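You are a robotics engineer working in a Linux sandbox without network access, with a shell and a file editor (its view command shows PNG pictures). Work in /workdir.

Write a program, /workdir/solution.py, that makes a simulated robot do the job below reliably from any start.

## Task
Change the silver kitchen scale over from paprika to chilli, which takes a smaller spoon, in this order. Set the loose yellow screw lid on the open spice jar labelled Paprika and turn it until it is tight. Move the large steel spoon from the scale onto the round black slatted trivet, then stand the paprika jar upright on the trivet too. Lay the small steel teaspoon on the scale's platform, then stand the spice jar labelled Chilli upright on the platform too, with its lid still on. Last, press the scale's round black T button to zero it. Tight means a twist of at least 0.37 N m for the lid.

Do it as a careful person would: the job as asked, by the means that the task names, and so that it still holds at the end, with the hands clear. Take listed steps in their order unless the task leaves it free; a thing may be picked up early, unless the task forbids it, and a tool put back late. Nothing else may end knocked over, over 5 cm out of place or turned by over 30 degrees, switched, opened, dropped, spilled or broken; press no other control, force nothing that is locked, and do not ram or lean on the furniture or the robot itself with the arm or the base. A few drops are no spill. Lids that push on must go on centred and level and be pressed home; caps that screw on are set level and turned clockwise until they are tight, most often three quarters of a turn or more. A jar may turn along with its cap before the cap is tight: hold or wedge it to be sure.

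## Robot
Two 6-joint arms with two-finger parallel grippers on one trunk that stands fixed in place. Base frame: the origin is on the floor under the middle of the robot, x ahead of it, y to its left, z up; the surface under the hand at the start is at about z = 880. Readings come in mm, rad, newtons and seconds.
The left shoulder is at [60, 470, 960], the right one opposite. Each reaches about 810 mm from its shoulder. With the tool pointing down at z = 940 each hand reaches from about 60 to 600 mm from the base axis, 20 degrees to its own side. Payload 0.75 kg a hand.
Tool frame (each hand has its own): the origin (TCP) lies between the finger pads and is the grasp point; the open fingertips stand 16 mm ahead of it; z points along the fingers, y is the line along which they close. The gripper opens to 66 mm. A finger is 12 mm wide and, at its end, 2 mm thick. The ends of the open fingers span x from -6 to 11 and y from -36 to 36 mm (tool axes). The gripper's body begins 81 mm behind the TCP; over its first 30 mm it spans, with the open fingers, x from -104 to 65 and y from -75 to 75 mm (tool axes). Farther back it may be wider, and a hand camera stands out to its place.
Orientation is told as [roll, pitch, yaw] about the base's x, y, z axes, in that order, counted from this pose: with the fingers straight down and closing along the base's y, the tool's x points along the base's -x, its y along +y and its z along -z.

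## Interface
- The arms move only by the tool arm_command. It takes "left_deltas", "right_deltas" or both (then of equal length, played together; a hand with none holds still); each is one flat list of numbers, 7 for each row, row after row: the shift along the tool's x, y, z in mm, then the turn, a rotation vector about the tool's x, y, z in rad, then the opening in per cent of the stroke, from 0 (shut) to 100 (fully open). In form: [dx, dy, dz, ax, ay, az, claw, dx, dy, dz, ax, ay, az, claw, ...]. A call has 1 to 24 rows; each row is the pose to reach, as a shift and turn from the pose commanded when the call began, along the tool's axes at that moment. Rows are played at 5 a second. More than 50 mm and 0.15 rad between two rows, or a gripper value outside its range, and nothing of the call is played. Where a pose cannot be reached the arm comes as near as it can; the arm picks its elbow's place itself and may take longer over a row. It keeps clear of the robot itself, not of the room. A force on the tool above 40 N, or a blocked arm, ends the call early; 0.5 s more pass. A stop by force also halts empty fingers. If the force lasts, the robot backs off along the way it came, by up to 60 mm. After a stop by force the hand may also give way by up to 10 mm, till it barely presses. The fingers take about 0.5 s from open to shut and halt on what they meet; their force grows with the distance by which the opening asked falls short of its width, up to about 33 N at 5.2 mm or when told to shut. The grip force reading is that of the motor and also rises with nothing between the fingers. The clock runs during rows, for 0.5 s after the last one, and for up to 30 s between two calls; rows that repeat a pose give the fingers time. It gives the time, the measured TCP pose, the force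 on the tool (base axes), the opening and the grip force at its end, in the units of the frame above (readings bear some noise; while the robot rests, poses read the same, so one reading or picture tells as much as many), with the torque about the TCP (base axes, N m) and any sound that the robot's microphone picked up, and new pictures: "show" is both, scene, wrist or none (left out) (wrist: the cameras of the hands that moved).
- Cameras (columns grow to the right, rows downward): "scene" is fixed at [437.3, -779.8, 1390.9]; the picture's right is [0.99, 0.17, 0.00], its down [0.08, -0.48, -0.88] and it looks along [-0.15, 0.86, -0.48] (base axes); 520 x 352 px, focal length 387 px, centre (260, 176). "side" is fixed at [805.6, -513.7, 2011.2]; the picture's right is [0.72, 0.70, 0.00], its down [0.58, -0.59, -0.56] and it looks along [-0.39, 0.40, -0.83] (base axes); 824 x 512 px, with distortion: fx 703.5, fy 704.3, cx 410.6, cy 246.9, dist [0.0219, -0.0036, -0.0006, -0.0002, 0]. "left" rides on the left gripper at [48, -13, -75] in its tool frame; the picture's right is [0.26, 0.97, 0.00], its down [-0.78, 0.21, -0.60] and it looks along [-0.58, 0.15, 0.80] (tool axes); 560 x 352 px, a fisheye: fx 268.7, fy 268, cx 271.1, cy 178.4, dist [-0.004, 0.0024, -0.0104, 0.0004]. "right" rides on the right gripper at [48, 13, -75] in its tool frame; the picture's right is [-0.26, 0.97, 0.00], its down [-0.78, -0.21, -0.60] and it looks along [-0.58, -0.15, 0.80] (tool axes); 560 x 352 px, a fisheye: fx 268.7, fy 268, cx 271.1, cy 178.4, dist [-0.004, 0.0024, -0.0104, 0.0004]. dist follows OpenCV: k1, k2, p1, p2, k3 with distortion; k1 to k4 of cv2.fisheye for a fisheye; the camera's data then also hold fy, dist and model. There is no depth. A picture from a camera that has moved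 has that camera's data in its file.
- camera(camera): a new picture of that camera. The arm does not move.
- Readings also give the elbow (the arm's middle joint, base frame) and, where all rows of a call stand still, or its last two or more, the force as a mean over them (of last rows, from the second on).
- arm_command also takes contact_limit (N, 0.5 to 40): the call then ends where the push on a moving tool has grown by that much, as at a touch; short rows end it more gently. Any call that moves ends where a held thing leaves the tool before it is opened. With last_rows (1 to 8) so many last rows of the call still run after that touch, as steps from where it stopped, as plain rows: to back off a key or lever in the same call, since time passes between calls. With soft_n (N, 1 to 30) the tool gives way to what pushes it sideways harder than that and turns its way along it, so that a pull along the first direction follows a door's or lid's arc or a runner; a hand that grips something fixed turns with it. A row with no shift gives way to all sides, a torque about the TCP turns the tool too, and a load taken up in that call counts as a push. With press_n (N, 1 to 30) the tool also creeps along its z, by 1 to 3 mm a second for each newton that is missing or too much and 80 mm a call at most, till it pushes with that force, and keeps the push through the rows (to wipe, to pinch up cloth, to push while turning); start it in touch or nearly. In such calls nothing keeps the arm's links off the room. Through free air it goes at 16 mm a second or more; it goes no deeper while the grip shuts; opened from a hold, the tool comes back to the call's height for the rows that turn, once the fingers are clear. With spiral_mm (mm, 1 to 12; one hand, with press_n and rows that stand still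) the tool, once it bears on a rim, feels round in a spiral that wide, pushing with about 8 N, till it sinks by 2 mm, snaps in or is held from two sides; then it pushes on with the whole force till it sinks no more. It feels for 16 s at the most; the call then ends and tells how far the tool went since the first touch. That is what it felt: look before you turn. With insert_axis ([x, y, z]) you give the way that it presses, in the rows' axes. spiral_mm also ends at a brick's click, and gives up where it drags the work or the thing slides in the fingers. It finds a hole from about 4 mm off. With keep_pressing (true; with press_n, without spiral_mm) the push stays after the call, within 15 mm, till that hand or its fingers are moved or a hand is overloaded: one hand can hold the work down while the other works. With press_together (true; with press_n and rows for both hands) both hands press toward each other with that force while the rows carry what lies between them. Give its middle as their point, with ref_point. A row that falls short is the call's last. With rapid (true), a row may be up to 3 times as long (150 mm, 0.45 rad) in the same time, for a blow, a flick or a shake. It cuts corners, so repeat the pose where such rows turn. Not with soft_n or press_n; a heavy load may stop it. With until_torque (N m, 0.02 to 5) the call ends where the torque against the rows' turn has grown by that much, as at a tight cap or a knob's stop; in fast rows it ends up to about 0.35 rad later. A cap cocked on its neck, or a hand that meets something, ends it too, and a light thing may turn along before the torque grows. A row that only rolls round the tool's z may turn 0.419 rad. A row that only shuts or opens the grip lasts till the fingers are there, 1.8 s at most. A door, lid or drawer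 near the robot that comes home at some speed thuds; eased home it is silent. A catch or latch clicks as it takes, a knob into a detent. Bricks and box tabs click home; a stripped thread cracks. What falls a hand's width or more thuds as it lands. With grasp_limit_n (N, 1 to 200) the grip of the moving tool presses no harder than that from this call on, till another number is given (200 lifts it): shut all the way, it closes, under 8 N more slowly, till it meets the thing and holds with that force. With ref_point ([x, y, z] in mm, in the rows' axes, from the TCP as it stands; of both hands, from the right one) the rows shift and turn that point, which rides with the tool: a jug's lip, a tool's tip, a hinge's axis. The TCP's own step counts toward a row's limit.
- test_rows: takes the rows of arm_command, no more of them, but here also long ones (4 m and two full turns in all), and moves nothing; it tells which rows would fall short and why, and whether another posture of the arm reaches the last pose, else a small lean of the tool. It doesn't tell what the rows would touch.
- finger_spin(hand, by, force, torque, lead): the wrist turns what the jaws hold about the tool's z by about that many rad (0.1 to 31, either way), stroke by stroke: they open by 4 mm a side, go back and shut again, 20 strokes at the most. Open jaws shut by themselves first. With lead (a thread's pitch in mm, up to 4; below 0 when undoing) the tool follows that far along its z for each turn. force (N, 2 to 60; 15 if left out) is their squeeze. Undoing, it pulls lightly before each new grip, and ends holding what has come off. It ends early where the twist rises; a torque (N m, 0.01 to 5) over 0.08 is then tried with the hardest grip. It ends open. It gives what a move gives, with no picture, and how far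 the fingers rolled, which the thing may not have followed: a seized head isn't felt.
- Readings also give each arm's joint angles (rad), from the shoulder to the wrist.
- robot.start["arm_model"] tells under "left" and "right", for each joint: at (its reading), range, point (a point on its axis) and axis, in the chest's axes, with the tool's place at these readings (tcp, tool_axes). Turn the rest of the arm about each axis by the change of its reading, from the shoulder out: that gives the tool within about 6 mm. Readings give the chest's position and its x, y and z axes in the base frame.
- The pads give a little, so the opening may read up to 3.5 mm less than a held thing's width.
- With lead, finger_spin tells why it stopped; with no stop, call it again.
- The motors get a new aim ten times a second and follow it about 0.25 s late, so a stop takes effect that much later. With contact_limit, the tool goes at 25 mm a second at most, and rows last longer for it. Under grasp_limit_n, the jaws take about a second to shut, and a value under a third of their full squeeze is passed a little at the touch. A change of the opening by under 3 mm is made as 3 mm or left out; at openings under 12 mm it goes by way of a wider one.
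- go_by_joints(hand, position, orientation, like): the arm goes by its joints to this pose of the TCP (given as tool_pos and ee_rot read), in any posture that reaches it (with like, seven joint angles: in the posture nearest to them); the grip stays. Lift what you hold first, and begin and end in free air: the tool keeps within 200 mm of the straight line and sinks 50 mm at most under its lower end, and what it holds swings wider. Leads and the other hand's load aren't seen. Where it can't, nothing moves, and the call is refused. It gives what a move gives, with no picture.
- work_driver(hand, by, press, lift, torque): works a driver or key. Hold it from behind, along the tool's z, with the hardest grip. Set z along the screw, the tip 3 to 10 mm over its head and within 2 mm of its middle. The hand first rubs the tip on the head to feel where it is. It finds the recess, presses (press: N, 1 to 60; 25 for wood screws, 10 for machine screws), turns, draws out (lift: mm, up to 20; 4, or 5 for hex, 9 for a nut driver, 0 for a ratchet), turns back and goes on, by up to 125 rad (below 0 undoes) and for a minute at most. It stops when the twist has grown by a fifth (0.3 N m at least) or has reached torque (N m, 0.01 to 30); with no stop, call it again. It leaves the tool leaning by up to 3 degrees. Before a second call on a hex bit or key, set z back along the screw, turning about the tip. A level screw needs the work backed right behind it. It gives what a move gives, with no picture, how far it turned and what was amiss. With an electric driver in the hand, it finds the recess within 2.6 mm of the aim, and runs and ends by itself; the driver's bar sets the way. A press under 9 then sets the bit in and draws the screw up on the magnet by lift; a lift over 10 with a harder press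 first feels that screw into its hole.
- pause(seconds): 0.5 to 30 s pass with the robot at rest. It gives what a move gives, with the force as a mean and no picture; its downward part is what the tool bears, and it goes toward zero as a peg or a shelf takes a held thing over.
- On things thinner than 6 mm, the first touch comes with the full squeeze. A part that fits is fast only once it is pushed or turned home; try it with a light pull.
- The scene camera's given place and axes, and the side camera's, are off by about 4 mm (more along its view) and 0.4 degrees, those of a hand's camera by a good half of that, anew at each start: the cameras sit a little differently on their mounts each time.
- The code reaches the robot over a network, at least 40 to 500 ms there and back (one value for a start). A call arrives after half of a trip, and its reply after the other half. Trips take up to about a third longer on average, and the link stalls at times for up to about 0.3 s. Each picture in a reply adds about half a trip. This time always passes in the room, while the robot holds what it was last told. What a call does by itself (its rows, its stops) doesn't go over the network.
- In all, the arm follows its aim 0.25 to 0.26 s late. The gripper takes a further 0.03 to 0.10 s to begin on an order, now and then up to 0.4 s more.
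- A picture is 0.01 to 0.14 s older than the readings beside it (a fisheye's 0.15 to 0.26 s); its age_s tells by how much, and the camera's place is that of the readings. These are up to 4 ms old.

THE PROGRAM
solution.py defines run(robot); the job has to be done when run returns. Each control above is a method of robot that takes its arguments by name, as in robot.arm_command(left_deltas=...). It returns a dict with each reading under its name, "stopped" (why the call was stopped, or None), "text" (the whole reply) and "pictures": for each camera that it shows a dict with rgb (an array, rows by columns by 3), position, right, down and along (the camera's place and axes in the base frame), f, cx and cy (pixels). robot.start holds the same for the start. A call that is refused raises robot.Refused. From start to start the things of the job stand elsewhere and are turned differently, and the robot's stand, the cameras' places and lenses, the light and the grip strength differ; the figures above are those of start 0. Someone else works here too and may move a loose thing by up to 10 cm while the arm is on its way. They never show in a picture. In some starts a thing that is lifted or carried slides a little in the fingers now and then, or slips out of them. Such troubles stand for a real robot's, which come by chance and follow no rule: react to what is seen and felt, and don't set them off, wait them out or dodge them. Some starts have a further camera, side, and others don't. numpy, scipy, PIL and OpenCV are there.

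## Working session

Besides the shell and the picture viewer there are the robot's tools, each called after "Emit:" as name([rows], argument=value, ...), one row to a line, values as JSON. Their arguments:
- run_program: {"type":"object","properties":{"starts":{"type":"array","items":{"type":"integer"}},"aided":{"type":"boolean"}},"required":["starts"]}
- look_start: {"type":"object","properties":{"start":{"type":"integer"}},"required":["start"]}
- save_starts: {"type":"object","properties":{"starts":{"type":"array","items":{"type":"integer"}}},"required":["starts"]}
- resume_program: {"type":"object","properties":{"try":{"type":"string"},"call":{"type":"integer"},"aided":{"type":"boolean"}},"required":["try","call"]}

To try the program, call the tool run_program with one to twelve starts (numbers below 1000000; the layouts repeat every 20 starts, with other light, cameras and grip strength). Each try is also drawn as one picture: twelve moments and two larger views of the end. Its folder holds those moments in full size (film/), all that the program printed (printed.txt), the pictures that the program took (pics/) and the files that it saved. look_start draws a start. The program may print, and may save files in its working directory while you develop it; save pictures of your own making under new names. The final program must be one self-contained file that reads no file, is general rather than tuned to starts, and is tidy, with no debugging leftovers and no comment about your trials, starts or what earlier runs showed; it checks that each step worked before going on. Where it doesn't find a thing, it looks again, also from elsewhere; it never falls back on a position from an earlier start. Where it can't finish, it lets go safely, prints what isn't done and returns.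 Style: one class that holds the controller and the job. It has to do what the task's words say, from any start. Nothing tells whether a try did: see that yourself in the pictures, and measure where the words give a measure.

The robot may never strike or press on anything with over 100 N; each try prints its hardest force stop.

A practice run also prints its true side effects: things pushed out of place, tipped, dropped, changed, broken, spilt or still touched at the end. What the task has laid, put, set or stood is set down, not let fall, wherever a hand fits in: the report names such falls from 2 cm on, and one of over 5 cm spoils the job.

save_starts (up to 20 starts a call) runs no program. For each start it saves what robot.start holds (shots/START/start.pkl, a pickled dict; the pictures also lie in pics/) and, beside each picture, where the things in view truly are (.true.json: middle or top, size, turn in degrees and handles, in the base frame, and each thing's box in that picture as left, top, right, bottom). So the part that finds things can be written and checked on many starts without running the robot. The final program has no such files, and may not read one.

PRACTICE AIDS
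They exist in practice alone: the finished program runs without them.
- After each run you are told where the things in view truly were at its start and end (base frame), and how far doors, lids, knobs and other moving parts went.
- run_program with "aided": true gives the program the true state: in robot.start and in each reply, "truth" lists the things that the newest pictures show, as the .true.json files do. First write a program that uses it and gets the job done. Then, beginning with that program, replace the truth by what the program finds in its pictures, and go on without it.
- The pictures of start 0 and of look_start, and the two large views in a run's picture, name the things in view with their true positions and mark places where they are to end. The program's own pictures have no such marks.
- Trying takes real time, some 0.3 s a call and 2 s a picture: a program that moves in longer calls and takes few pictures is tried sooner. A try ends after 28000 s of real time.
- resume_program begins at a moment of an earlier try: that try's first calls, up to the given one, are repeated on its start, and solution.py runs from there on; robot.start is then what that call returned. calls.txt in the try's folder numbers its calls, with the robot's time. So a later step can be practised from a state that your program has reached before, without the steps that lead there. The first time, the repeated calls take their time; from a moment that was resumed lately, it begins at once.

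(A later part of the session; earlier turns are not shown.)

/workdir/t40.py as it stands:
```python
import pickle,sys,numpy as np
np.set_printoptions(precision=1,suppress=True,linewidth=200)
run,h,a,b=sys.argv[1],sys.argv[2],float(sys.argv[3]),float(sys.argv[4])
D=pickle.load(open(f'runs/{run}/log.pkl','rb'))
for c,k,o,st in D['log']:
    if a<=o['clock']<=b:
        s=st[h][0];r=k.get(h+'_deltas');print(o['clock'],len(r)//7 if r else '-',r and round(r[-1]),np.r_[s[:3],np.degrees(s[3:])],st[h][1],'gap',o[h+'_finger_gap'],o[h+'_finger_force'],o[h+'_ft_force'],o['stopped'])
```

Emit:
run_program(starts=[160,162,164,181,183,190,191,192])

```text
start 160: the program ran to its end; ended at 557 s after 360 calls; force stops 0; side effects: none; picture: runs/015_start160/film.png
truly, at the start (base frame, mm): spice jar middle [363.0, 129.0, 948.0], turned 0.0 degrees; spoon middle [412.0, 219.0, 907.0], turned -2.0 degrees; trivet middle [307.0, -252.0, 889.0], turned -4.0 degrees; teaspoon middle [252.0, 233.0, 887.0], turned 103.0 degrees; kitchen scale pan top [438.0, 150.0, 898.0], turned -90.0 degrees; spice jar middle [390.0, -106.0, 930.0], turned -40.0 degrees; kitchen scale tare button middle [334.0, 95.0, 899.0], slid to -0.0 (shut 0.0, open 2.0); lid middle [390.0, -106.0, 974.0], turned -40.0 degrees; lid middle [280.0, 20.0, 889.0], turned -90.0 degrees; kitchen scale middle [420.0, 150.0, 889.0], turned -90.0 degrees; steel stone dish middle [555.0, 390.0, 895.0], turned -90.0 degrees; pitted cherry middle [664.0, -43.0, 916.0], turned 9.0 degrees; pitted cherry middle [665.0, -15.0, 916.0], turned 70.0 degrees; pitted cherry middle [670.0, -66.0, 916.0], turned 37.0 degrees; pitted cherry middle [682.0, 7.0, 916.0], turned -13.0 degrees; pitted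 cherry middle [687.0, -20.0, 916.0], turned -64.0 degrees
truly, at the end (base frame, mm): spice jar middle [290.0, -240.0, 948.0], turned -46.0 degrees; spoon middle [329.0, -247.0, 907.0], turned 85.0 degrees; trivet middle [307.0, -252.0, 889.0], turned -4.0 degrees; teaspoon middle [425.0, 141.0, 905.0], turned 135.0 degrees; kitchen scale pan top [438.0, 150.0, 898.0], turned -90.0 degrees; spice jar middle [454.0, 170.0, 948.0], turned 5.0 degrees; kitchen scale tare button middle [334.0, 95.0, 899.0], slid to -0.0 (shut 0.0, open 2.0); lid middle [290.0, -240.0, 993.0], turned 8.0 degrees; lid middle [454.0, 170.0, 992.0], turned 5.0 degrees; kitchen scale middle [420.0, 150.0, 889.0], turned -90.0 degrees; cherry stone middle [544.0, 386.0, 887.0], turned -43.0 degrees; cherry stone middle [543.0, 398.0, 887.0], turned -90.0 degrees; steel stone dish middle [555.0, 390.0, 895.0], turned -90.0 degrees; cherry stone middle [554.0, 368.0, 887.0], turned -168.0 degrees; cherry stone middle [554.0, 381.0, 887.0], turned 145.0 degrees; cherry stone middle [555.0, 394.0, 887.0], turned 98.0 degrees
truly, parts that move: kitchen scale tare button slides from 0 (shut) to 2 (open) mm: -0 at the start, -0 to 2 on the way, -0 at the end
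setback: the large spoon is not where it was
setback: the large spoon is not properly in the hand
setback: the large spoon is not properly in the hand
the job is done

start 162: the program ran to its end; ended at 388 s after 244 calls; force stops 0; side effects: none; picture: runs/015_start162/film.png
truly, at the start (base frame, mm): spice jar middle [390.0, 174.0, 948.0], turned -134.0 degrees; spoon middle [489.0, 210.0, 907.0], turned 107.0 degrees; trivet middle [335.0, -283.0, 889.0], turned -103.0 degrees; teaspoon middle [233.0, 329.0, 887.0], turned -82.0 degrees; kitchen scale pan top [438.0, 200.0, 898.0], turned -90.0 degrees; spice jar middle [304.0, -130.0, 930.0], turned -100.0 degrees; kitchen scale tare button middle [334.0, 145.0, 899.0], slid to -0.0 (shut 0.0, open 2.0); lid middle [304.0, -130.0, 974.0], turned -100.0 degrees; lid middle [280.0, 70.0, 889.0], turned -90.0 degrees; kitchen scale middle [420.0, 200.0, 889.0], turned -90.0 degrees; pitted cherry middle [664.0, 7.0, 916.0], turned 8.0 degrees; pitted cherry middle [670.0, -16.0, 916.0], turned 37.0 degrees; pitted cherry middle [665.0, 34.0, 916.0], turned 70.0 degrees; steel stone dish middle [555.0, 440.0, 895.0], turned -90.0 degrees; pitted cherry middle [687.0, 30.0, 916.0], turned -64.0 degrees; pitted cherry middle [692.0, 2.0, 916.0], turned -40.0 degrees
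truly, at the end (base frame, mm): spice jar middle [322.0, -306.0, 948.0], turned 166.0 degrees; spoon middle [339.0, -264.0, 907.0], turned 169.0 degrees; trivet middle [335.0, -283.0, 889.0], turned -103.0 degrees; teaspoon middle [452.0, 208.0, 905.0], turned -46.0 degrees; kitchen scale pan top [438.0, 200.0, 898.0], turned -90.0 degrees; spice jar middle [421.0, 183.0, 948.0], turned -69.0 degrees; kitchen scale tare button middle [334.0, 145.0, 899.0], slid to -0.0 (shut 0.0, open 2.0); lid middle [322.0, -306.0, 993.0], turned -3.0 degrees; lid middle [421.0, 183.0, 992.0], turned -69.0 degrees; kitchen scale middle [420.0, 200.0, 889.0], turned -90.0 degrees; cherry stone middle [544.0, 436.0, 887.0], turned -43.0 degrees; cherry stone middle [543.0, 448.0, 887.0], turned -90.0 degrees; steel stone dish middle [555.0, 440.0, 895.0], turned -90.0 degrees; cherry stone middle [554.0, 431.0, 887.0], turned 145.0 degrees; cherry stone middle [555.0, 444.0, 887.0], turned 98.0 degrees; cherry stone middle [567.0, 436.0, 887.0], turned -74.0 degrees
truly, parts that move: kitchen scale tare button slides from 0 (shut) to 2 (open) mm: -0 at the start, -0 to 2 on the way, -0 at the end
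the job is done

start 164: the program ran to its end; ended at 512 s after 278 calls; force stops 0; side effects: none; picture: runs/015_start164/film.png
truly, at the start (base frame, mm): spice jar middle [409.0, 171.0, 948.0], turned 63.0 degrees; spoon middle [430.0, 250.0, 907.0], turned 0.0 degrees; trivet middle [348.0, -258.0, 889.0], turned -98.0 degrees; teaspoon middle [244.0, 213.0, 887.0], turned -94.0 degrees; kitchen scale pan top [438.0, 200.0, 898.0], turned -90.0 degrees; spice jar middle [389.0, 72.0, 930.0], turned -164.0 degrees; kitchen scale tare button middle [334.0, 145.0, 899.0], slid to -0.0 (shut 0.0, open 2.0); lid middle [389.0, 72.0, 974.0], turned -164.0 degrees; lid middle [280.0, 70.0, 889.0], turned -90.0 degrees; kitchen scale middle [420.0, 200.0, 889.0], turned -90.0 degrees; cherry stone middle [544.0, 424.0, 887.0], turned 4.0 degrees; cherry stone middle [554.0, 418.0, 887.0], turned -168.0 degrees; cherry stone middle [544.0, 436.0, 887.0], turned -43.0 degrees; cherry stone middle [554.0, 431.0, 887.0], turned 145.0 degrees; cherry stone middle [543.0, 448.0, 887.0], turned -90.0 degrees; steel stone dish middle [555.0, 440.0, 895.0], turned -90.0 degrees
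truly, at the end (base frame, mm): spice jar middle [342.0, -230.0, 948.0], turned 28.0 degrees; spoon middle [343.0, -278.0, 907.0], turned 174.0 degrees; trivet middle [348.0, -258.0, 889.0], turned -98.0 degrees; teaspoon middle [452.0, 209.0, 905.0], turned -45.0 degrees; kitchen scale pan top [438.0, 200.0, 898.0], turned -90.0 degrees; spice jar middle [423.0, 181.0, 948.0], turned -164.0 degrees; kitchen scale tare button middle [334.0, 145.0, 899.0], slid to -0.0 (shut 0.0, open 2.0); lid middle [342.0, -230.0, 993.0], turned 62.0 degrees; lid middle [423.0, 181.0, 992.0], turned -164.0 degrees; kitchen scale middle [420.0, 200.0, 889.0], turned -90.0 degrees; cherry stone middle [544.0, 424.0, 887.0], turned 4.0 degrees; cherry stone middle [544.0, 436.0, 887.0], turned -43.0 degrees; cherry stone middle [543.0, 448.0, 887.0], turned -90.0 degrees; cherry stone middle [554.0, 418.0, 887.0], turned -168.0 degrees; steel stone dish middle [555.0, 440.0, 895.0], turned -90.0 degrees; cherry stone middle [554.0, 431.0, 887.0], turned 145.0 degrees
truly, parts that move: kitchen scale tare button slides from 0 (shut) to 2 (open) mm: -0 at the start, -0 to 2 on the way, -0 at the end
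the job is done

start 181: the program ran to its end; ended at 480 s after 249 calls; force stops 0; side effects: none; picture: runs/015_start181/film.png
truly, at the start (base frame, mm): spice jar middle [365.0, 162.0, 948.0], turned -5.0 degrees; spoon middle [430.0, 250.0, 907.0], turned 0.0 degrees; trivet middle [324.0, -179.0, 889.0], turned 59.0 degrees; teaspoon middle [232.0, 216.0, 887.0], turned 63.0 degrees; kitchen scale pan top [438.0, 200.0, 898.0], turned -90.0 degrees; spice jar middle [376.0, 27.0, 930.0], turned -174.0 degrees; kitchen scale tare button middle [334.0, 145.0, 899.0], slid to -0.0 (shut 0.0, open 2.0); kitchen scale middle [420.0, 200.0, 889.0], turned -90.0 degrees; lid middle [376.0, 27.0, 974.0], turned -174.0 degrees; lid middle [280.0, 70.0, 889.0], turned -90.0 degrees; steel stone dish middle [555.0, 440.0, 895.0], turned -90.0 degrees; beef short rib middle [456.0, -717.0, 907.0], turned 10.0 degrees; lime middle [650.0, -394.0, 924.0], turned -87.0 degrees; lime middle [664.0, -471.0, 925.0], turned -90.0 degrees; beef short rib middle [470.0, -800.0, 907.0], turned 12.0 degrees
truly, at the end (base frame, mm): spice jar middle [346.0, -161.0, 948.0], turned -60.0 degrees; spoon middle [315.0, -197.0, 907.0], turned -31.0 degrees; trivet middle [324.0, -179.0, 889.0], turned 59.0 degrees; teaspoon middle [425.0, 192.0, 905.0], turned 135.0 degrees; kitchen scale pan top [438.0, 200.0, 898.0], turned -90.0 degrees; spice jar middle [454.0, 220.0, 948.0], turned -144.0 degrees; kitchen scale tare button middle [334.0, 145.0, 899.0], slid to -0.0 (shut 0.0, open 2.0); lid middle [346.0, -161.0, 993.0], turned -38.0 degrees; lid middle [454.0, 220.0, 992.0], turned -144.0 degrees; kitchen scale middle [420.0, 200.0, 889.0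], turned -90.0 degrees; cherry stone middle [544.0, 436.0, 887.0], turned -43.0 degrees; cherry stone middle [543.0, 448.0, 887.0], turned -90.0 degrees; cherry stone middle [554.0, 418.0, 887.0], turned -168.0 degrees; steel stone dish middle [555.0, 440.0, 895.0], turned -90.0 degrees; cherry stone middle [554.0, 431.0, 887.0], turned 145.0 degrees; cherry stone middle [555.0, 444.0, 887.0], turned 98.0 degrees
truly, parts that move: kitchen scale tare button slides from 0 (shut) to 2 (open) mm: -0 at the start, -0 to 2 on the way, -0 at the end
the job is done

start 183: the program ran to its end; ended at 437 s after 277 calls; force stops 0; side effects: none; picture: runs/015_start183/film.png
truly, at the start (base frame, mm): spice jar middle [430.0, 143.0, 948.0], turned -59.0 degrees; spoon middle [408.0, 248.0, 907.0], turned 9.0 degrees; trivet middle [303.0, -264.0, 889.0], turned 106.0 degrees; teaspoon middle [241.0, 238.0, 887.0], turned 130.0 degrees; kitchen scale pan top [438.0, 200.0, 898.0], turned -90.0 degrees; spice jar middle [258.0, -35.0, 930.0], turned -79.0 degrees; kitchen scale tare button middle [334.0, 145.0, 899.0], slid to -0.0 (shut 0.0, open 2.0); lid middle [258.0, -35.0, 974.0], turned -79.0 degrees; lid middle [280.0, 70.0, 889.0], turned -90.0 degrees; kitchen scale middle [420.0, 200.0, 889.0], turned -90.0 degrees; pitted cherry middle [664.0, 7.0, 916.0], turned 8.0 degrees; steel stone dish middle [555.0, 440.0, 895.0], turned -90.0 degrees; pitted cherry middle [670.0, -16.0, 916.0], turned 37.0 degrees; pitted cherry middle [665.0, 34.0, 916.0], turned 70.0 degrees
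truly, at the end (base frame, mm): spice jar middle [307.0, -241.0, 948.0], turned -86.0 degrees; spoon middle [313.0, -283.0, 907.0], turned 13.0 degrees; trivet middle [303.0, -264.0, 889.0], turned 106.0 degrees; teaspoon middle [450.0, 214.0, 905.0], turned 134.0 degrees; kitchen scale pan top [438.0, 200.0, 898.0], turned -90.0 degrees; spice jar middle [425.0, 183.0, 948.0], turned -49.0 degrees; kitchen scale tare button middle [334.0, 145.0, 899.0], slid to -0.0 (shut 0.0, open 2.0); lid middle [307.0, -241.0, 993.0], turned -8.0 degrees; lid middle [425.0, 183.0, 992.0], turned -49.0 degrees; kitchen scale middle [420.0, 200.0, 889.0], turned -90.0 degrees; cherry stone middle [544.0, 436.0, 887.0], turned -43.0 degrees; cherry stone middle [543.0, 448.0, 887.0], turned -90.0 degrees; steel stone dish middle [555.0, 440.0, 895.0], turned -90.0 degrees; cherry stone middle [554.0, 431.0, 887.0], turned 145.0 degrees; cherry stone middle [555.0, 444.0, 887.0], turned 98.0 degrees; cherry stone middle [566.0, 448.0, 887.0], turned -121.0 degrees
truly, parts that move: kitchen scale tare button slides from 0 (shut) to 2 (open) mm: -0 at the start, -0 to 2 on the way, -0 at the end
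the job is done

start 190: the program ran to its end; ended at 434 s after 258 calls; force stops 0; side effects: none; picture: runs/015_start190/film.png
truly, at the start (base frame, mm): spice jar middle [473.0, 197.0, 948.0], turned 86.0 degrees; spoon middle [471.0, 266.0, 907.0], turned 175.0 degrees; trivet middle [386.0, -241.0, 889.0], turned -71.0 degrees; teaspoon middle [291.0, 238.0, 887.0], turned -76.0 degrees; kitchen scale pan top [488.0, 200.0, 898.0], turned -90.0 degrees; spice jar middle [350.0, -59.0, 930.0], turned 111.0 degrees; kitchen scale tare button middle [384.0, 145.0, 899.0], slid to -0.0 (shut 0.0, open 2.0); lid middle [350.0, -59.0, 974.0], turned 111.0 degrees; lid middle [330.0, 70.0, 889.0], turned -90.0 degrees; kitchen scale middle [470.0, 200.0, 889.0], turned -90.0 degrees; cherry stone middle [594.0, 424.0, 887.0], turned 4.0 degrees; cherry stone middle [594.0, 436.0, 887.0], turned -43.0 degrees; cherry stone middle [604.0, 431.0, 887.0], turned 145.0 degrees; cherry stone middle [593.0, 448.0, 887.0], turned -90.0 degrees; steel stone dish middle [605.0, 440.0, 895.0], turned -90.0 degrees; cherry stone middle [605.0, 444.0, 887.0], turned 98.0 degrees
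truly, at the end (base frame, mm): spice jar middle [372.0, -224.0, 948.0], turned 40.0 degrees; spoon middle [391.0, -260.0, 907.0], turned -160.0 degrees; trivet middle [386.0, -241.0, 889.0], turned -71.0 degrees; teaspoon middle [501.0, 209.0, 905.0], turned -45.0 degrees; kitchen scale pan top [488.0, 200.0, 898.0], turned -90.0 degrees; spice jar middle [474.0, 178.0, 948.0], turned 141.0 degrees; kitchen scale tare button middle [384.0, 145.0, 899.0], slid to -0.0 (shut 0.0, open 2.0); lid middle [372.0, -224.0, 993.0], turned 52.0 degrees; lid middle [474.0, 178.0, 992.0], turned 141.0 degrees; kitchen scale middle [470.0, 200.0, 889.0], turned -90.0 degrees; cherry stone middle [594.0, 424.0, 887.0], turned 4.0 degrees; cherry stone middle [594.0, 436.0, 887.0], turned -43.0 degrees; cherry stone middle [593.0, 448.0, 887.0], turned -90.0 degrees; steel stone dish middle [605.0, 440.0, 895.0], turned -90.0 degrees; cherry stone middle [604.0, 431.0, 887.0], turned 145.0 degrees; cherry stone middle [605.0, 444.0, 887.0], turned 98.0 degrees
truly, parts that move: kitchen scale tare button slides from 0 (shut) to 2 (open) mm: -0 at the start, -0 to 2 on the way, -0 at the end
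the job is done

start 191: the program ran to its end; ended at 449 s after 257 calls; force stops 0; side effects: none; picture: runs/015_start191/film.png
truly, at the start (base frame, mm): spice jar middle [414.0, 113.0, 948.0], turned 44.0 degrees; spoon middle [520.0, 151.0, 907.0], turned 114.0 degrees; trivet middle [375.0, -212.0, 889.0], turned -109.0 degrees; teaspoon middle [303.0, 199.0, 887.0], turned -114.0 degrees; kitchen scale pan top [488.0, 150.0, 898.0], turned -90.0 degrees; spice jar middle [436.0, -46.0, 930.0], turned 86.0 degrees; kitchen scale tare button middle [384.0, 95.0, 899.0], slid to -0.0 (shut 0.0, open 2.0); lid middle [436.0, -46.0, 974.0], turned 86.0 degrees; lid middle [330.0, 20.0, 889.0], turned -90.0 degrees; kitchen scale middle [470.0, 150.0, 889.0], turned -90.0 degrees; cherry stone middle [594.0, 374.0, 887.0], turned 4.0 degrees; cherry stone middle [604.0, 368.0, 887.0], turned -168.0 degrees; cherry stone middle [594.0, 386.0, 887.0], turned -43.0 degrees; cherry stone middle [593.0, 398.0, 887.0], turned -90.0 degrees; steel stone dish middle [605.0, 390.0, 895.0], turned -90.0 degrees; cherry stone middle [618.0, 374.0, 887.0], turned -27.0 degrees
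truly, at the end (base frame, mm): spice jar middle [378.0, -239.0, 948.0], turned -5.0 degrees; spoon middle [385.0, -196.0, 907.0], turned -19.0 degrees; trivet middle [375.0, -212.0, 889.0], turned -109.0 degrees; teaspoon middle [504.0, 157.0, 905.0], turned -43.0 degrees; kitchen scale pan top [488.0, 150.0, 898.0], turned -90.0 degrees; spice jar middle [472.0, 128.0, 948.0], turned 101.0 degrees; kitchen scale tare button middle [384.0, 95.0, 899.0], slid to -0.0 (shut 0.0, open 2.0); lid middle [378.0, -239.0, 993.0], turned -25.0 degrees; lid middle [472.0, 128.0, 992.0], turned 101.0 degrees; kitchen scale middle [470.0, 150.0, 889.0], turned -90.0 degrees; cherry stone middle [594.0, 374.0, 887.0], turned 4.0 degrees; cherry stone middle [594.0, 386.0, 887.0], turned -43.0 degrees; cherry stone middle [593.0, 398.0, 887.0], turned -90.0 degrees; steel stone dish middle [605.0, 390.0, 895.0], turned -90.0 degrees; cherry stone middle [604.0, 368.0, 887.0], turned -168.0 degrees; cherry stone middle [604.0, 381.0, 887.0], turned 145.0 degrees
truly, parts that move: kitchen scale tare button slides from 0 (shut) to 2 (open) mm: -0 at the start, -0 to 2 on the way, -0 at the end
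setback: the teaspoon is not where it was
the job is done

start 192: the program ran to its end; ended at 425 s after 254 calls; force stops 0; side effects: none; picture: runs/015_start192/film.png
truly, at the start (base frame, mm): spice jar middle [422.0, 176.0, 948.0], turned -49.0 degrees; spoon middle [430.0, 250.0, 907.0], turned 0.0 degrees; trivet middle [400.0, -220.0, 889.0], turned -90.0 degrees; teaspoon middle [240.0, 188.0, 887.0], turned -111.0 degrees; kitchen scale pan top [438.0, 200.0, 898.0], turned -90.0 degrees; spice jar middle [271.0, -54.0, 930.0], turned 18.0 degrees; kitchen scale tare button middle [334.0, 145.0, 899.0], slid to -0.0 (shut 0.0, open 2.0); lid middle [271.0, -54.0, 974.0], turned 18.0 degrees; lid middle [280.0, 70.0, 889.0], turned -90.0 degrees; kitchen scale middle [420.0, 200.0, 889.0], turned -90.0 degrees; pitted cherry middle [664.0, 7.0, 916.0], turned 8.0 degrees; steel stone dish middle [555.0, 440.0, 895.0], turned -90.0 degrees; pitted cherry middle [670.0, -16.0, 916.0], turned 37.0 degrees; pitted cherry middle [665.0, 34.0, 916.0], turned 70.0 degrees; pitted cherry middle [687.0, 30.0, 916.0], turned -64.0 degrees; pitted cherry middle [682.0, 56.0, 916.0], turned -13.0 degrees
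truly, at the end (base frame, mm): spice jar middle [391.0, -241.0, 948.0], turned -99.0 degrees; spoon middle [403.0, -201.0, 907.0], turned -2.0 degrees; trivet middle [400.0, -220.0, 889.0], turned -90.0 degrees; teaspoon middle [427.0, 188.0, 905.0], turned -45.0 degrees; kitchen scale pan top [438.0, 200.0, 898.0], turned -90.0 degrees; spice jar middle [462.0, 213.0, 948.0], turned 63.0 degrees; kitchen scale tare button middle [334.0, 145.0, 899.0], slid to -0.0 (shut 0.0, open 2.0); lid middle [391.0, -241.0, 993.0], turned 35.0 degrees; lid middle [462.0, 213.0, 992.0], turned 63.0 degrees; kitchen scale middle [420.0, 200.0, 889.0], turned -90.0 degrees; cherry stone middle [544.0, 436.0, 887.0], turned -43.0 degrees; cherry stone middle [543.0, 448.0, 887.0], turned -90.0 degrees; cherry stone middle [554.0, 418.0, 887.0], turned -168.0 degrees; steel stone dish middle [555.0, 440.0, 895.0], turned -90.0 degrees; cherry stone middle [554.0, 431.0, 887.0], turned 145.0 degrees; cherry stone middle [567.0, 436.0, 887.0], turned -74.0 degrees
truly, parts that move: kitchen scale tare button slides from 0 (shut) to 2 (open) mm: -0 at the start, -0 to 2 on the way, -0 at the end
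the job is done
```

```bash
cd /workdir; cp -r src old/src_015; python3 rep.py 015; grep -v " step " runs/015_start160/notes.txt | grep -A62 "DONE tighten" | cut -c1-170
```

```text
== 015_start160
   SETBACK the large spoon is not where it was
   SETBACK the large spoon is not properly in the hand
   SETBACK the large spoon is not properly in the hand
   seat tries 4 strokes [('265.0', '0.73')] rim ['0.86', '0.93'] weak [('large sp', '[31]', ']')]
   handle 0.02 0.71 1.00 1.00 1.00 1.00 | touch 2.1 10.5 2.5 10.1 5.4 10.7 3.0 1.0 -0.5 3.0 0.9 3.3 3.3 -1.7 -0.7 -0.4 0.5 -1.8 | gaps 37.7 41.0 7.7 0.0 6.9 1.6 7.8 42.2 5.9 42.2 42.2 | maxz 18 0 0 4 0 0 0 18 0 0 30 | minmatch 50
== 015_start162
   seat tries 1 strokes [('260.0', '0.63')] rim ['1.0', '1.0'] weak []
   handle 0.76 0.87 1.00 | touch 0.6 -1.5 -1.2 2.1 3.1 -1.1 2.3 0.6 -2.7 | gaps 37.6 42.3 7.9 7.6 41.2 5.9 42.1 | maxz 18 0 0 103 36 18 18 | minmatch 49
== 015_start164
   seat tries 3 strokes [('260.0', '0.56'), ('275.0', '0.76')] rim ['0.96', '0.96'] weak []
   handle 0.78 0.89 1.00 | touch 1.0 9.4 1.3 8.9 2.7 -1.9 -0.2 2.1 1.7 -3.3 1.8 -0.4 -3.9 | gaps 38.2 42.2 8.0 7.8 41.4 6.1 42.2 | maxz 103 0 5 19 18 18 0 | minmatch 48
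== 015_start181
   seat tries 1 strokes [('260.0', '0.55'), ('285.0', '0.8')] rim ['1.0', '0.88'] weak [('trivet', '[37]', '0.57')]
   handle 0.78 1.00 1.00 | touch -0.3 0.4 -1.1 0.3 2.7 1.2 2.2 -0.6 -2.7 | gaps 38.1 41.6 8.0 8.0 40.9 5.9 42.0 | maxz 1 0 78 0 18 18 30 | minmatch 41
== 015_start183
   seat tries 3 strokes [('265.0', '0.51'), ('285.0', '0.74')] rim ['0.91', '0.88'] weak [('large sp', '[7, 8, 9]', '1.19')]
   handle 0.80 1.00 1.00 | touch 1.6 8.5 1.7 8.9 0.3 -1.6 -0.8 3.5 2.8 0.8 1.5 0.3 -3.5 | gaps 38.0 41.2 8.1 8.1 41.5 5.8 42.3 | maxz 15 0 1 18 18 0 18 | minmatch 56
== 015_start190
   seat tries 1 strokes [('265.0', '0.67')] rim ['0.93', '1.0'] weak []
   handle 0.91 0.65 1.00 | touch -0.6 -1.3 -2.2 2.4 2.1 -5.5 2.3 -0.5 -3.2 | gaps 38.1 42.3 8.1 7.5 42.3 6.0 42.0 | maxz 15 0 0 0 18 0 19 | minmatch 49
== 015_start191
   SETBACK the teaspoon is not where it was
   seat tries 1 strokes [('270.0', '0.41'), ('285.0', '0.65')] rim ['1.0', '1.0'] weak []
   handle 0.86 1.00 0.09 1.00 | touch -1.2 -1.3 0.1 1.7 2.2 -0.5 2.4 0.3 -2.5 | gaps 38.4 42.2 7.9 7.8 42.1 5.9 42.2 | maxz 1 0 0 19 35 18 18 | minmatch 24
== 015_start192
   seat tries 1 strokes [('270.0', '0.42'), ('285.0', '0.67')] rim ['0.96', '1.0'] weak []
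   handle 0.81 0.99 1.00 | touch 1.9 -0.8 0.3 2.0 2.9 -0.4 1.6 -2.9 -2.8 | gaps 38.2 42.2 8.0 8.0 41.8 6.0 42.5 | maxz 16 0 0 19 35 18 32 | minmatch 37
DONE tighten the lid 218.8
  look 27 right view_of/look_around call 149 t 220.9 n 98 [-0.2 -0.  -0.6]
    see trivet [27] ['1.00 [ 311.  -255.6  898. ] -5']
LEG large spoon left [399.8 219.2 915.2  -6.4   0. ] -> [327.6 -15.1 897.2 345.    0. ] 0.4s
  look 28 left pick/bring call 152 t 226.2 n 137 [-1.2 -0.4 -0.1]
    see large spoon [28] ['2.41 [417.6 218.3 898. ] -8', '2.41 [417.8 218.4 898. ] -8', '2.40 [418.  218.4 898. ] -7']
  look 29 left pick/bring call 155 t 231.1 n 165 [-1.1 -0.1  0.6]
    handle 0.02 [417.5 216.8 898. ] -9.0
SETBACK the large spoon is not where it was
  look 30 right view_of/look_around call 158 t 236.6 n 101 [-0.3  0.4 -0.3]
    see trivet [30] ['1.00 [ 311.  -255.2  898. ] -5']
  look 31 left view_of/look_around call 161 t 241.2 n 112 [-1.  -0.  -0.1]
    see large spoon [31] []
  look 32 left view_of/look_around call 163 t 246.4 n 91 [-0.7  0.   0.2]
    see large spoon [31, 32] ['1.50 [437.6 137.2 898. ] -11', '1.50 [437.6 137.4 898. ] -11', '1.32 [402.2 143.5 898. ] 173']
LEG large spoon left [419.  140.9 915.2 -11.1   0. ] -> [327.6 -15.1 897.2 345.    0. ] 0.5s
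  look 33 left pick/bring call 166 t 252.8 n 108 [-0.5 -0.  -0.1]
    see large spoon [33] ['2.07 [441.1 138.1 898. ] -13', '2.07 [441.5 138.3 898. ] -13', '2.03 [439.  135.6 898. ] -9']
  look 34 left pick/bring call 169 t 257.7 n 146 [-0.5  0.1  0.6]
    handle 0.71 [441.1 138.1 898. ] -15.0
    settle 3.0 1 [-0.2 -0.4 -0. ]
    settle 1.0 4 [-0.3 -0.1 -0.8]
  carry 14 gap 7.7 z 940.0 940.0 mid [371.1  58.3 933.1 -15.1  -0.1] 0.0s
    settle 2.0 4 [-0.5  0.2 -0.2]
  look 35 left put/bring call 181 t 272.7 n 60 [ 0.6 -0.1  0.8]
  touch 3.0 [ 0.3 -0.2] [-8.8, 15.7, -1.9] gap 7.7
  look 36 left set_down/put call 188 t 281.6 n 96 [ 0.7 -0.1  0.3]
    see large spoon [36] ['2.69 [348.5 -18.9 880. ] -13', '2.68 [347.9 -19.1 880. ] -14', '2.34 [352.2 -19.3 880. ] -13']
LEG large spoon right [330.  -14.5 897.2 -13.5   0. ] -> [ 329.7 -270.9  915.2   85.     0. ] 0.0s
  look 37 right pick/bring call 191 t 290.9 n 88 [ 0.1 -0.   0.6]
    see large spoon [37] ['2.53 [348.9 -19.  880. ] -13', '2.52 [349.1 -19.  880. ] -13', '2.51 [349.4 -19.  880. ] -13']
  look 38 right pick/bring call 194 t 297.1 n 131 [ 0.7 -0.2  1.5]
    handle 1.00 [348.8 -19.4 880. ] -15.0
    settle 3.0 1 [-0.1  0.8 -0.9]
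    settle 1.0 4 [0.2 1.7 0.9]
SETBACK the large spoon is not properly in the hand
  carry 9 gap 0.0 z 916.0 920.0 mid [324.1 -18.7 919.9   7.6   0.1] 0.0s
  touch 0.9 [-0.6 -1. ] [5.4, 8.4, 5.3] gap 0.0
  look 39 right set_down/set_aside call 208 t 316.6 n 89 [-0.1 -0.1  0. ]
    see large spoon [39] ['1.81 [317.6  -7.1 880. ] 39', '1.62 [321.2  -4.  880. ] 40']
  look 40 right view_of/look_around call 210 t 321.8 n 109 [-0.2  0.3 -0.3]
    see trivet [40] ['1.00 [ 311.1 -255.6  898. ] -6']
LEG large spoon right [302.8 -19.  897.2  38.9   0. ] -> [ 329.5 -271.6  915.2   84.     0. ] 0.0s
  look 41 right pick/bring call 212 t 325.5 n 97 [ 0.1 -0.4  0.3]
    see large spoon [41] ['2.87 [318.2  -7.  880. ] 39', '2.86 [317.6  -7.1 880. ] 39', '2.51 [321.2  -4.1 880. ] 40']
  look 42 right pick/bring call 215 t 331.9 n 83 [ 1.1 -0.2  2.6]
    handle 1.00 [318.9  -7.8 880. ] 37.0
    settle 3.0 1 [ 0.  -0.4 -0. ]
    settle 1.0 4 [0.2 0.1 2.6]
  carry 19 gap 6.9 z 936.0 936.0 mid [ 305.5 -143.6  935.9   75.4    0.1] 0.8s
SETBACK the large spoon is not properly in the hand
  carry 11 gap 1.6 z 937.0 937.0 mid [ 348.8 -334.5  936.9   57.    -0.3] 0.0s
  touch 3.3 [0.2 0.2] [1.2, -0.6, 5.7] gap 1.6
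  look 43 right set_down/set_aside call 230 t 359.5 n 91 [0.2 1.7 0.2]
    see large spoon [43] ['1.84 [ 373.1 -378.4  880. ] 52', '1.79 [ 372.1 -381.2  880. ] 52']
  look 44 right view_of/look_around call 232 t 364.7 n 97 [-0.2  0.1 -0.4]
    see trivet [44] ['1.00 [ 311.  -255.7  898. ] -3']
LEG large spoon right [ 361.5 -393.5  897.2   52.5    0. ] -> [ 330.3 -270.7  915.2   87.     0. ] 0.0s
  look 45 right pick/bring call 234 t 367.8 n 110 [0.1 1.1 0.2]
    see large spoon [45] ['2.81 [ 373.1 -379.6  880. ] 52', '2.80 [ 373.2 -379.4  880. ] 52', '2.80 [ 373.1 -379.9  880. ] 52']
  look 46 right pick/bring call 237 t 374.3 n 129 [0.4 0.6 1.1]
    handle 1.00 [ 372.2 -378.8  880. ] 54.0
    settle 3.0 1 [ 0.4 -0.9  0.3]
```

```bash
cd /workdir && python3 t40.py 015_start160 right 297 308;python3 t40.py 015_start160 right 331 342; grep -E " (30[0-7])\.. s" runs/015_start160/calls.txt; grep -E " (33[5-9]|34[0-1])\.. s" runs/015_start160/calls.txt
```

```text
297.1 7 55 [331.4 -12.6 930.5 -12.8   0. ] None gap 36.7 0.1 [2.8, 4.6, 6.3] None
298.7 2 55 [330.3 -13.8 921.3 -15.1  -0.1] None gap 36.7 0.1 [12.3, 19.2, 2.0] None
299.9 3 55 [328.3 -14.8 900.6 -14.3   0.1] None gap 36.7 0.0 [1.3, 2.5, 5.8] None
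300.9 2 55 [328.7 -15.1 897.9 -14.2  -0.1] None gap 36.3 0.1 [-12.9, -20.5, 1.3] None
301.9 2 55 [329.8 -13.2 897.8 -14.6  -0.2] None gap 36.1 0.1 [-13.9, -20.4, 1.6] None
302.9 2 55 [330.6 -12.9 898.1 -14.7  -0.2] None gap 36.7 0.6 [9.1, 15.9, 1.6] None
304.2 3 0 [332.3 -14.  898.  -14.9   0.2] None gap 0.0 32.3 [9.3, 17.6, 2.5] None
307.8 11 0 [317.8 -24.8 910.5  29.8  -0.3] large spoon gap 0.0 31.5 [12.7, 21.8, -0.3] None
331.9 7 55 [303.2 -18.7 930.6  39.2  -0.1] None gap 36.0 0.2 [-6.1, -13.1, -1.3] None
333.6 2 55 [303.8 -19.7 922.2  36.9  -0.1] None gap 36.0 0.1 [2.1, 3.7, 6.2] None
334.9 3 55 [304.1 -19.3 899.8  37.1   0. ] None gap 35.8 0.0 [3.1, 7.0, 11.8] None
336.0 2 55 [304.1 -19.3 899.8  37.4   0.2] None gap 35.8 0.1 [-0.2, -2.3, 9.4] None
337.0 2 55 [304.  -19.3 899.8  37.1   0.3] None gap 35.8 0.1 [-2.7, -8.5, 9.1] None
338.0 2 55 [304.  -19.2 899.8  37.    0.2] None gap 35.6 0.1 [-5.1, -9.6, 11.1] None
339.4 3 0 [303.4 -17.8 899.9  36.9   0.1] None gap 6.9 33.0 [-10.0, -16.7, 6.9] None
197 300.9 s arm_command
198 301.9 s arm_command
199 302.9 s arm_command
200 304.2 s arm_command
201 307.8 s arm_command
218 336.0 s arm_command
219 337.0 s arm_command
220 338.0 s arm_command
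221 339.4 s arm_command
```

```bash
cd /workdir && cat > solution.py <<'E'
def run(robot):
    def show(t,o): print(t,o['clock'],o['right_finger_gap'],o['right_finger_force'],o['right_tool_pos'],o['right_ft_force'])
    show('start',robot.start)
    robot.camera(camera='right')
    for k in range(8):
        o=robot.arm_command(right_deltas=[0,0,-2,0,0,0,55]*2);show('up',o)
        if o['right_tool_pos'][2]>robot.start['right_tool_pos'][2]+1.5: break
    show('shut',robot.arm_command(right_deltas=([0.0]*6+[0.0])*3,grasp_limit_n=200,show='wrist'))
    show('up',robot.arm_command(right_deltas=[0,0,-10,0,0,0,0, 0,0,-20,0,0,0,0, 0,0,-30,0,0,0,0]))
    show('wait',robot.pause(seconds=10))
E
```

```text
(no output)
```

Emit:
resume_program(try="015_start160", call=199)

```text
start 160: the program ran to its end; ended at 321 s after 9 calls; force stops 0; side effects: dessert spoon is still touched; picture: runs/016_start160/film.png
truly, at the start (base frame, mm): spice jar middle [363.0, 129.0, 948.0], turned 0.0 degrees; spoon middle [412.0, 219.0, 907.0], turned -2.0 degrees; trivet middle [307.0, -252.0, 889.0], turned -4.0 degrees; teaspoon middle [252.0, 233.0, 887.0], turned 103.0 degrees; kitchen scale pan top [438.0, 150.0, 898.0], turned -90.0 degrees; spice jar middle [390.0, -106.0, 930.0], turned -40.0 degrees; kitchen scale tare button middle [334.0, 95.0, 899.0], slid to -0.0 (shut 0.0, open 2.0); lid middle [390.0, -106.0, 974.0], turned -40.0 degrees; lid middle [280.0, 20.0, 889.0], turned -90.0 degrees; kitchen scale middle [420.0, 150.0, 889.0], turned -90.0 degrees; steel stone dish middle [555.0, 390.0, 895.0], turned -90.0 degrees; pitted cherry middle [664.0, -43.0, 916.0], turned 9.0 degrees; pitted cherry middle [665.0, -15.0, 916.0],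 turned 70.0 degrees; pitted cherry middle [670.0, -66.0, 916.0], turned 37.0 degrees; pitted cherry middle [682.0, 7.0, 916.0], turned -13.0 degrees; pitted cherry middle [687.0, -20.0, 916.0], turned -64.0 degrees
truly, at the end (base frame, mm): spice jar middle [251.0, 82.0, 930.0], turned -15.0 degrees; spoon middle [345.0, -18.0, 918.0], turned -12.0 degrees; trivet middle [307.0, -252.0, 889.0], turned -4.0 degrees; teaspoon middle [252.0, 233.0, 887.0], turned 103.0 degrees; kitchen scale pan top [438.0, 150.0, 898.0], turned -90.0 degrees; spice jar middle [390.0, -106.0, 930.0], turned -40.0 degrees; kitchen scale tare button middle [334.0, 95.0, 899.0], slid to -0.0 (shut 0.0, open 2.0); lid middle [390.0, -106.0, 974.0], turned -40.0 degrees; lid middle [251.0, 82.0, 975.0], turned 38.0 degrees; kitchen scale middle [420.0, 150.0, 889.0], turned -90.0 degrees; pitted cherry middle [664.0, -43.0, 916.0], turned 9.0 degrees; pitted cherry middle [665.0, -15.0, 916.0], turned 70.0 degrees; pitted cherry middle [670.0, -66.0, 916.0], turned 37.0 degrees; steel stone dish middle [555.0, 390.0, 895.0], turned -90.0 degrees; pitted cherry middle [682.0, 7.0, 916.0], turned -13.0 degrees; pitted cherry middle [687.0, -20.0, 916.0], turned -64.0 degrees
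truly, parts that move: kitchen scale tare button slides from 0 (shut) to 2 (open) mm: -0 at the start, -0 to -0 on the way, -0 at the end
start 302.9 36.7 0.5 [325.0, -12.2, 900.7] [7.9, 16.3, 1.8]
up 303.9 36.7 0.8 [325.5, -12.7, 900.6] [11.9, 21.1, 2.0]
up 304.9 36.7 0.1 [326.4, -14.2, 900.7] [4.5, 9.2, -3.5]
up 305.8 36.7 0.0 [326.3, -15.3, 901.3] [-1.8, -1.1, -5.8]
up 306.8 36.7 0.2 [325.9, -16.0, 901.8] [-3.2, -4.0, -6.3]
up 307.8 36.7 0.1 [326.1, -16.1, 903.8] [-2.9, -3.5, -6.7]
shut 309.1 7.4 32.7 [326.6, -15.3, 904.2] [9.0, 15.0, 1.0]
up 310.3 7.4 32.7 [328.3, -18.5, 928.2] [-0.6, 1.7, -8.2]
wait 320.9 7.4 32.8 [329.7, -18.1, 933.3] [3.5, 6.5, -4.3]
```

Emit:
resume_program(try="015_start160", call=220)

```text
start 160: the program ran to its end; ended at 357 s after 10 calls; force stops 0; side effects: dessert spoon is still touched; picture: runs/017_start160/film.png
truly, at the start (base frame, mm): spice jar middle [363.0, 129.0, 948.0], turned 0.0 degrees; spoon middle [412.0, 219.0, 907.0], turned -2.0 degrees; trivet middle [307.0, -252.0, 889.0], turned -4.0 degrees; teaspoon middle [252.0, 233.0, 887.0], turned 103.0 degrees; kitchen scale pan top [438.0, 150.0, 898.0], turned -90.0 degrees; spice jar middle [390.0, -106.0, 930.0], turned -40.0 degrees; kitchen scale tare button middle [334.0, 95.0, 899.0], slid to -0.0 (shut 0.0, open 2.0); lid middle [390.0, -106.0, 974.0], turned -40.0 degrees; lid middle [280.0, 20.0, 889.0], turned -90.0 degrees; kitchen scale middle [420.0, 150.0, 889.0], turned -90.0 degrees; steel stone dish middle [555.0, 390.0, 895.0], turned -90.0 degrees; pitted cherry middle [664.0, -43.0, 916.0], turned 9.0 degrees; pitted cherry middle [665.0, -15.0, 916.0], turned 70.0 degrees; pitted cherry middle [670.0, -66.0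, 916.0], turned 37.0 degrees; pitted cherry middle [682.0, 7.0, 916.0], turned -13.0 degrees; pitted cherry middle [687.0, -20.0, 916.0], turned -64.0 degrees
truly, at the end (base frame, mm): spice jar middle [251.0, 82.0, 930.0], turned -15.0 degrees; spoon middle [313.0, -5.0, 912.0], turned 40.0 degrees; trivet middle [307.0, -252.0, 889.0], turned -4.0 degrees; teaspoon middle [252.0, 233.0, 887.0], turned 103.0 degrees; kitchen scale pan top [438.0, 150.0, 898.0], turned -90.0 degrees; spice jar middle [390.0, -106.0, 930.0], turned -40.0 degrees; lid middle [251.0, 82.0, 975.0], turned 38.0 degrees; lid middle [390.0, -106.0, 974.0], turned -40.0 degrees; kitchen scale middle [420.0, 150.0, 889.0], turned -90.0 degrees; steel stone dish middle [555.0, 390.0, 895.0], turned -90.0 degrees; pitted cherry middle [664.0, -43.0, 916.0], turned 9.0 degrees; pitted cherry middle [665.0, -15.0, 916.0], turned 70.0 degrees; pitted cherry middle [670.0, -66.0, 916.0], turned 37.0 degrees; pitted cherry middle [682.0, 7.0, 916.0], turned -13.0 degrees; pitted cherry middle [687.0, -20.0, 916.0], turned -64.0 degrees; pitted cherry middle [692.0, -48.0, 916.0], turned -40.0 degrees
truly, parts that move: kitchen scale tare button slides from 0 (shut) to 2 (open) mm: -0 at the start, -0 to -0 on the way, -0 at the end
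start 338.0 35.6 0.1 [298.1, -17.9, 900.7] [-5.5, -9.6, 10.5]
up 339.0 35.5 0.0 [298.1, -17.9, 900.6] [-7.1, -13.0, 8.8]
up 340.0 35.6 0.0 [298.1, -18.0, 900.7] [-9.5, -16.9, 5.4]
up 341.0 35.9 0.0 [298.1, -18.1, 900.8] [-9.9, -18.5, 1.7]
up 341.9 35.9 0.0 [298.2, -18.1, 900.8] [-11.2, -18.7, -0.4]
up 342.9 36.0 0.0 [298.2, -18.1, 900.9] [-10.3, -18.3, -1.7]
up 343.8 36.0 0.1 [298.1, -18.4, 902.7] [-10.1, -17.4, -2.6]
shut 345.2 7.4 33.0 [298.9, -18.2, 902.9] [-7.9, -15.6, -0.5]
up 346.4 7.4 32.8 [299.5, -17.6, 924.5] [-8.4, -11.3, -4.7]
wait 356.9 7.3 32.8 [300.0, -17.1, 925.9] [-2.2, -2.6, -1.7]
```

```bash
cd /workdir && for r in 160 164 183 190; do echo == $r; grep -v " step " runs/015_start$r/notes.txt | sed -n '/LEG lid/,/DONE set/p' | grep -E "LEG|see paprika|in hand|touch|look" | cut -c1-150; done; grep -v " step " runs/015_start160/notes.txt | grep -m1 "see paprika"
```

```text
== 160
LEG lid left [284.4  14.3 901.  270.    0. ] -> [ 369.3  123.3 1007.5  315.     0. ] 0.0s
  look 10 left pick/set_lid call 22 t 51.5 n 69 [ 0.3 -0.1 -0.1]
  look 11 left pick/set_lid call 24 t 53.6 n 149 [ 0.1 -0.1 -0. ]
  look 12 left set_lid/attempt call 33 t 66.5 n 77 [-0.  -0.1 -1.6]
  look 13 left set_lid/attempt call 35 t 69.4 n 68 [-1.  -0.5  1. ]
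    see paprika jar [12, 13] ['2.48 [368.9 125.4 898. ] 0', '2.47 [368.9 125.5 898. ] 0', '2.47 [368.7 125.3 898. ] 0']
  look 14 left seat_lid/set_lid call 38 t 73.0 n 82 [-0.5  0.2  0.2]
in hand [ 1.7  0.  18.9] from seat [-1.  -0.5 25.9] 0.80
  touch 2.1 [-0.4 -0.7] [6.8, -7.9, 11.9] gap 37.7
  touch 10.5 [ 1.1 -0.1] [3.7, -5.8, 12.0] gap 37.7
in hand [ 1.7  0.1 19. ] from seat [ 2.5  1.  10.2] 0.80
  touch 2.5 [-0.2 -0.5] [-0.8, 1.9, 6.3] gap 37.7
  touch 10.1 [-0.2 -0.9] [-8.8, 8.4, 3.2] gap 37.7
in hand [ 1.7  0.1 18.8] from seat [ 2.2 -0.5 10.1] 0.77
  touch 5.4 [-0.1 -0.8] [5.2, -6.6, 12.6] gap 37.7
  touch 10.7 [-0.5 -1.9] [6.3, -9.8, 17.5] gap 37.7
in hand [ 1.8  0.1 18.7] from seat [ 2.7 -0.1 10.6] 0.75
  touch 3.0 [0.7 0.5] [-2.8, 4.4, 3.2] gap 37.7
  touch 1.0 [-0.5  1.1] [14.6, -14.8, 9.7] gap 37.7
in hand [ 1.6  0.3 18.1] from seat [ 0.5 -0.6  1.3] 0.66
  look 19 left set_lid/attempt call 79 t 113.8 n 123 [-0.2 -0.   0.2]
    see paprika jar [19] ['2.22 [368.6 123.7 898. ] 0', '2.18 [368.7 123.8 898. ] 0', '2.18 [368.7 123.8 898. ] 0']
== 164
LEG lid left [277.1  66.2 901.  225.    0. ] -> [ 408.6  166.4 1007.5  315.     0. ] 0.0s
  look 10 left pick/set_lid call 22 t 58.1 n 106 [ 0.3  0.2 -0.5]
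  look 11 left pick/set_lid call 24 t 61.2 n 158 [ 0.3  0.3 -0.3]
  look 12 left set_lid/attempt call 34 t 79.9 n 91 [-0.6  0.5 -0.3]
  look 13 left set_lid/attempt call 36 t 83.6 n 48 [-0.6  0.1  0.3]
    see paprika jar [12, 13] ['2.61 [407.6 168.3 898. ] 0', '2.61 [407.7 168.3 898. ] 0', '2.60 [407.4 168.2 898. ] 0']
  look 14 left seat_lid/set_lid call 39 t 88.1 n 75 [-0.5 -0.   0. ]
in hand [ 0.1  0.2 20.9] from seat [ 3.   0.4 26.5] 0.75
  touch 1.0 [ 0.1 -0.4] [2.9, -1.8, 7.1] gap 38.2
  touch 9.4 [-0.9  0.9] [-14.3, 13.1, -2.0] gap 38.2
in hand [ 0.2  0.1 21. ] from seat [0.1 0.1 9.3] 0.77
  touch 1.3 [-0.   0.2] [1.2, -2.0, 7.2] gap 38.2
  touch 8.9 [0.1 0.7] [0.8, -1.4, 9.5] gap 38.2
in hand [ 0.2  0.1 20.9] from seat [1. 1. 9.] 0.71
  touch 2.7 [ 0.1 -0.2] [1.7, -1.3, 7.1] gap 38.2
  touch -1.9 [-0.3  0.1] [16.1, -13.1, 9.9] gap 38.2
in hand [ 0.3 -0.  20.8] from seat [ 1.1  1.7 -1.9] 0.77
  look 18 left set_lid/attempt call 72 t 131.1 n 107 [-0.7  0.5 -0.5]
    see paprika jar [18] ['1.62 [408.7 169.2 898. ] 0', '1.62 [408.7 169.2 898. ] 0']
== 183
LEG lid left [280.8  72.2 901.  300.    0. ] -> [ 430.1  145.3 1007.5  315.     0. ] 0.0s
  look 10 left pick/set_lid call 22 t 52.3 n 111 [ 0.   0.2 -0.1]
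  look 11 left pick/set_lid call 24 t 54.6 n 179 [0.3 0.2 0.1]
  look 12 left set_lid/attempt call 30 t 65.1 n 82 [-0.8  0.5 -0.4]
  look 13 left set_lid/attempt call 32 t 68.4 n 56 [-0.9  0.4 -0.3]
    see paprika jar [12, 13] ['2.92 [428.4 146.7 898. ] 0', '2.92 [428.5 146.8 898. ] 0', '2.91 [428.2 146.6 898. ] 0']
  look 14 left seat_lid/set_lid call 35 t 72.1 n 66 [-0.4  0.3 -0.2]
in hand [ 1.3  0.  20. ] from seat [ 1.1  1.1 27.7] 0.75
  touch 1.6 [ 0.7 -0.3] [8.1, -5.0, 9.8] gap 38.0
  touch 8.5 [0.1 0.1] [5.0, -4.0, 9.7] gap 38.0
in hand [ 0.8  0.2 20.6] from seat [2.1 0.4 8.2] 0.73
  touch 1.7 [-0.2  0.7] [3.6, -3.2, 10.9] gap 37.7
  touch 8.9 [0.6 1.1] [2.5, -2.6, 10.5] gap 37.7
in hand [ 0.8  0.2 20.4] from seat [1.1 1.4 9.3] 0.75
  touch 0.3 [ 0.4 -0.9] [0.6, -1.6, 5.6] gap 37.7
  touch -1.6 [ 0.8 -0.2] [3.8, -2.7, 9.9] gap 37.7
in hand [ 1.4  0.1 20.1] from seat [ 2.1  2.1 -1.1] 0.75
  look 18 left set_lid/attempt call 74 t 113.2 n 101 [-0.2  0.1 -0.5]
    see paprika jar [18] ['2.35 [432.3 146.4 898. ] 0', '2.31 [432.3 146.4 898. ] 0']
== 190
LEG lid left [325.9  71.4 901.  240.    0. ] -> [ 470.1  199.8 1007.5  330.     0. ] 0.0s
  look 10 left pick/set_lid call 22 t 54.5 n 107 [-0.1  0.3  0.2]
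  look 11 left pick/set_lid call 24 t 57.0 n 195 [-0.6 -0.7  0.6]
  look 12 left set_lid/attempt call 31 t 70.7 n 64 [-0.9  0.3 -1. ]
  look 13 left set_lid/attempt call 33 t 74.0 n 53 [-0.7  0.2 -1.5]
    see paprika jar [12, 13] ['3.10 [468.5 201.2 898. ] 0', '3.09 [468.6 201.2 898. ] 0', '3.09 [468.7 201.1 898. ] 0']
  look 14 left seat_lid/set_lid call 37 t 79.0 n 73 [-0.3  0.3 -0.7]
in hand [ 1.9 -0.2 19.7] from seat [-0.5  0.1 27.2] 0.73
  touch -0.6 [0.4 0.1] [3.8, -3.5, 6.6] gap 38.1
  touch -1.3 [0.3 0.1] [6.6, -3.9, 14.0] gap 38.1
in hand [ 1.8  0.  19.9] from seat [ 2.   0.4 -0.8] 0.79
  look 16 left set_lid/attempt call 55 t 99.8 n 90 [-0.2  0.2 -0.7]
    see paprika jar [16] ['2.39 [468.6 201.  898. ] 0', '2.39 [468.6 201.  898. ] 0']
    see paprika jar [7, 8, 9] ['2.97 [367.9 124.8 898. ] 0', '2.97 [367.8 124.7 898. ] 0', '2.66 [367.6 124.5 898. ] 0']
```

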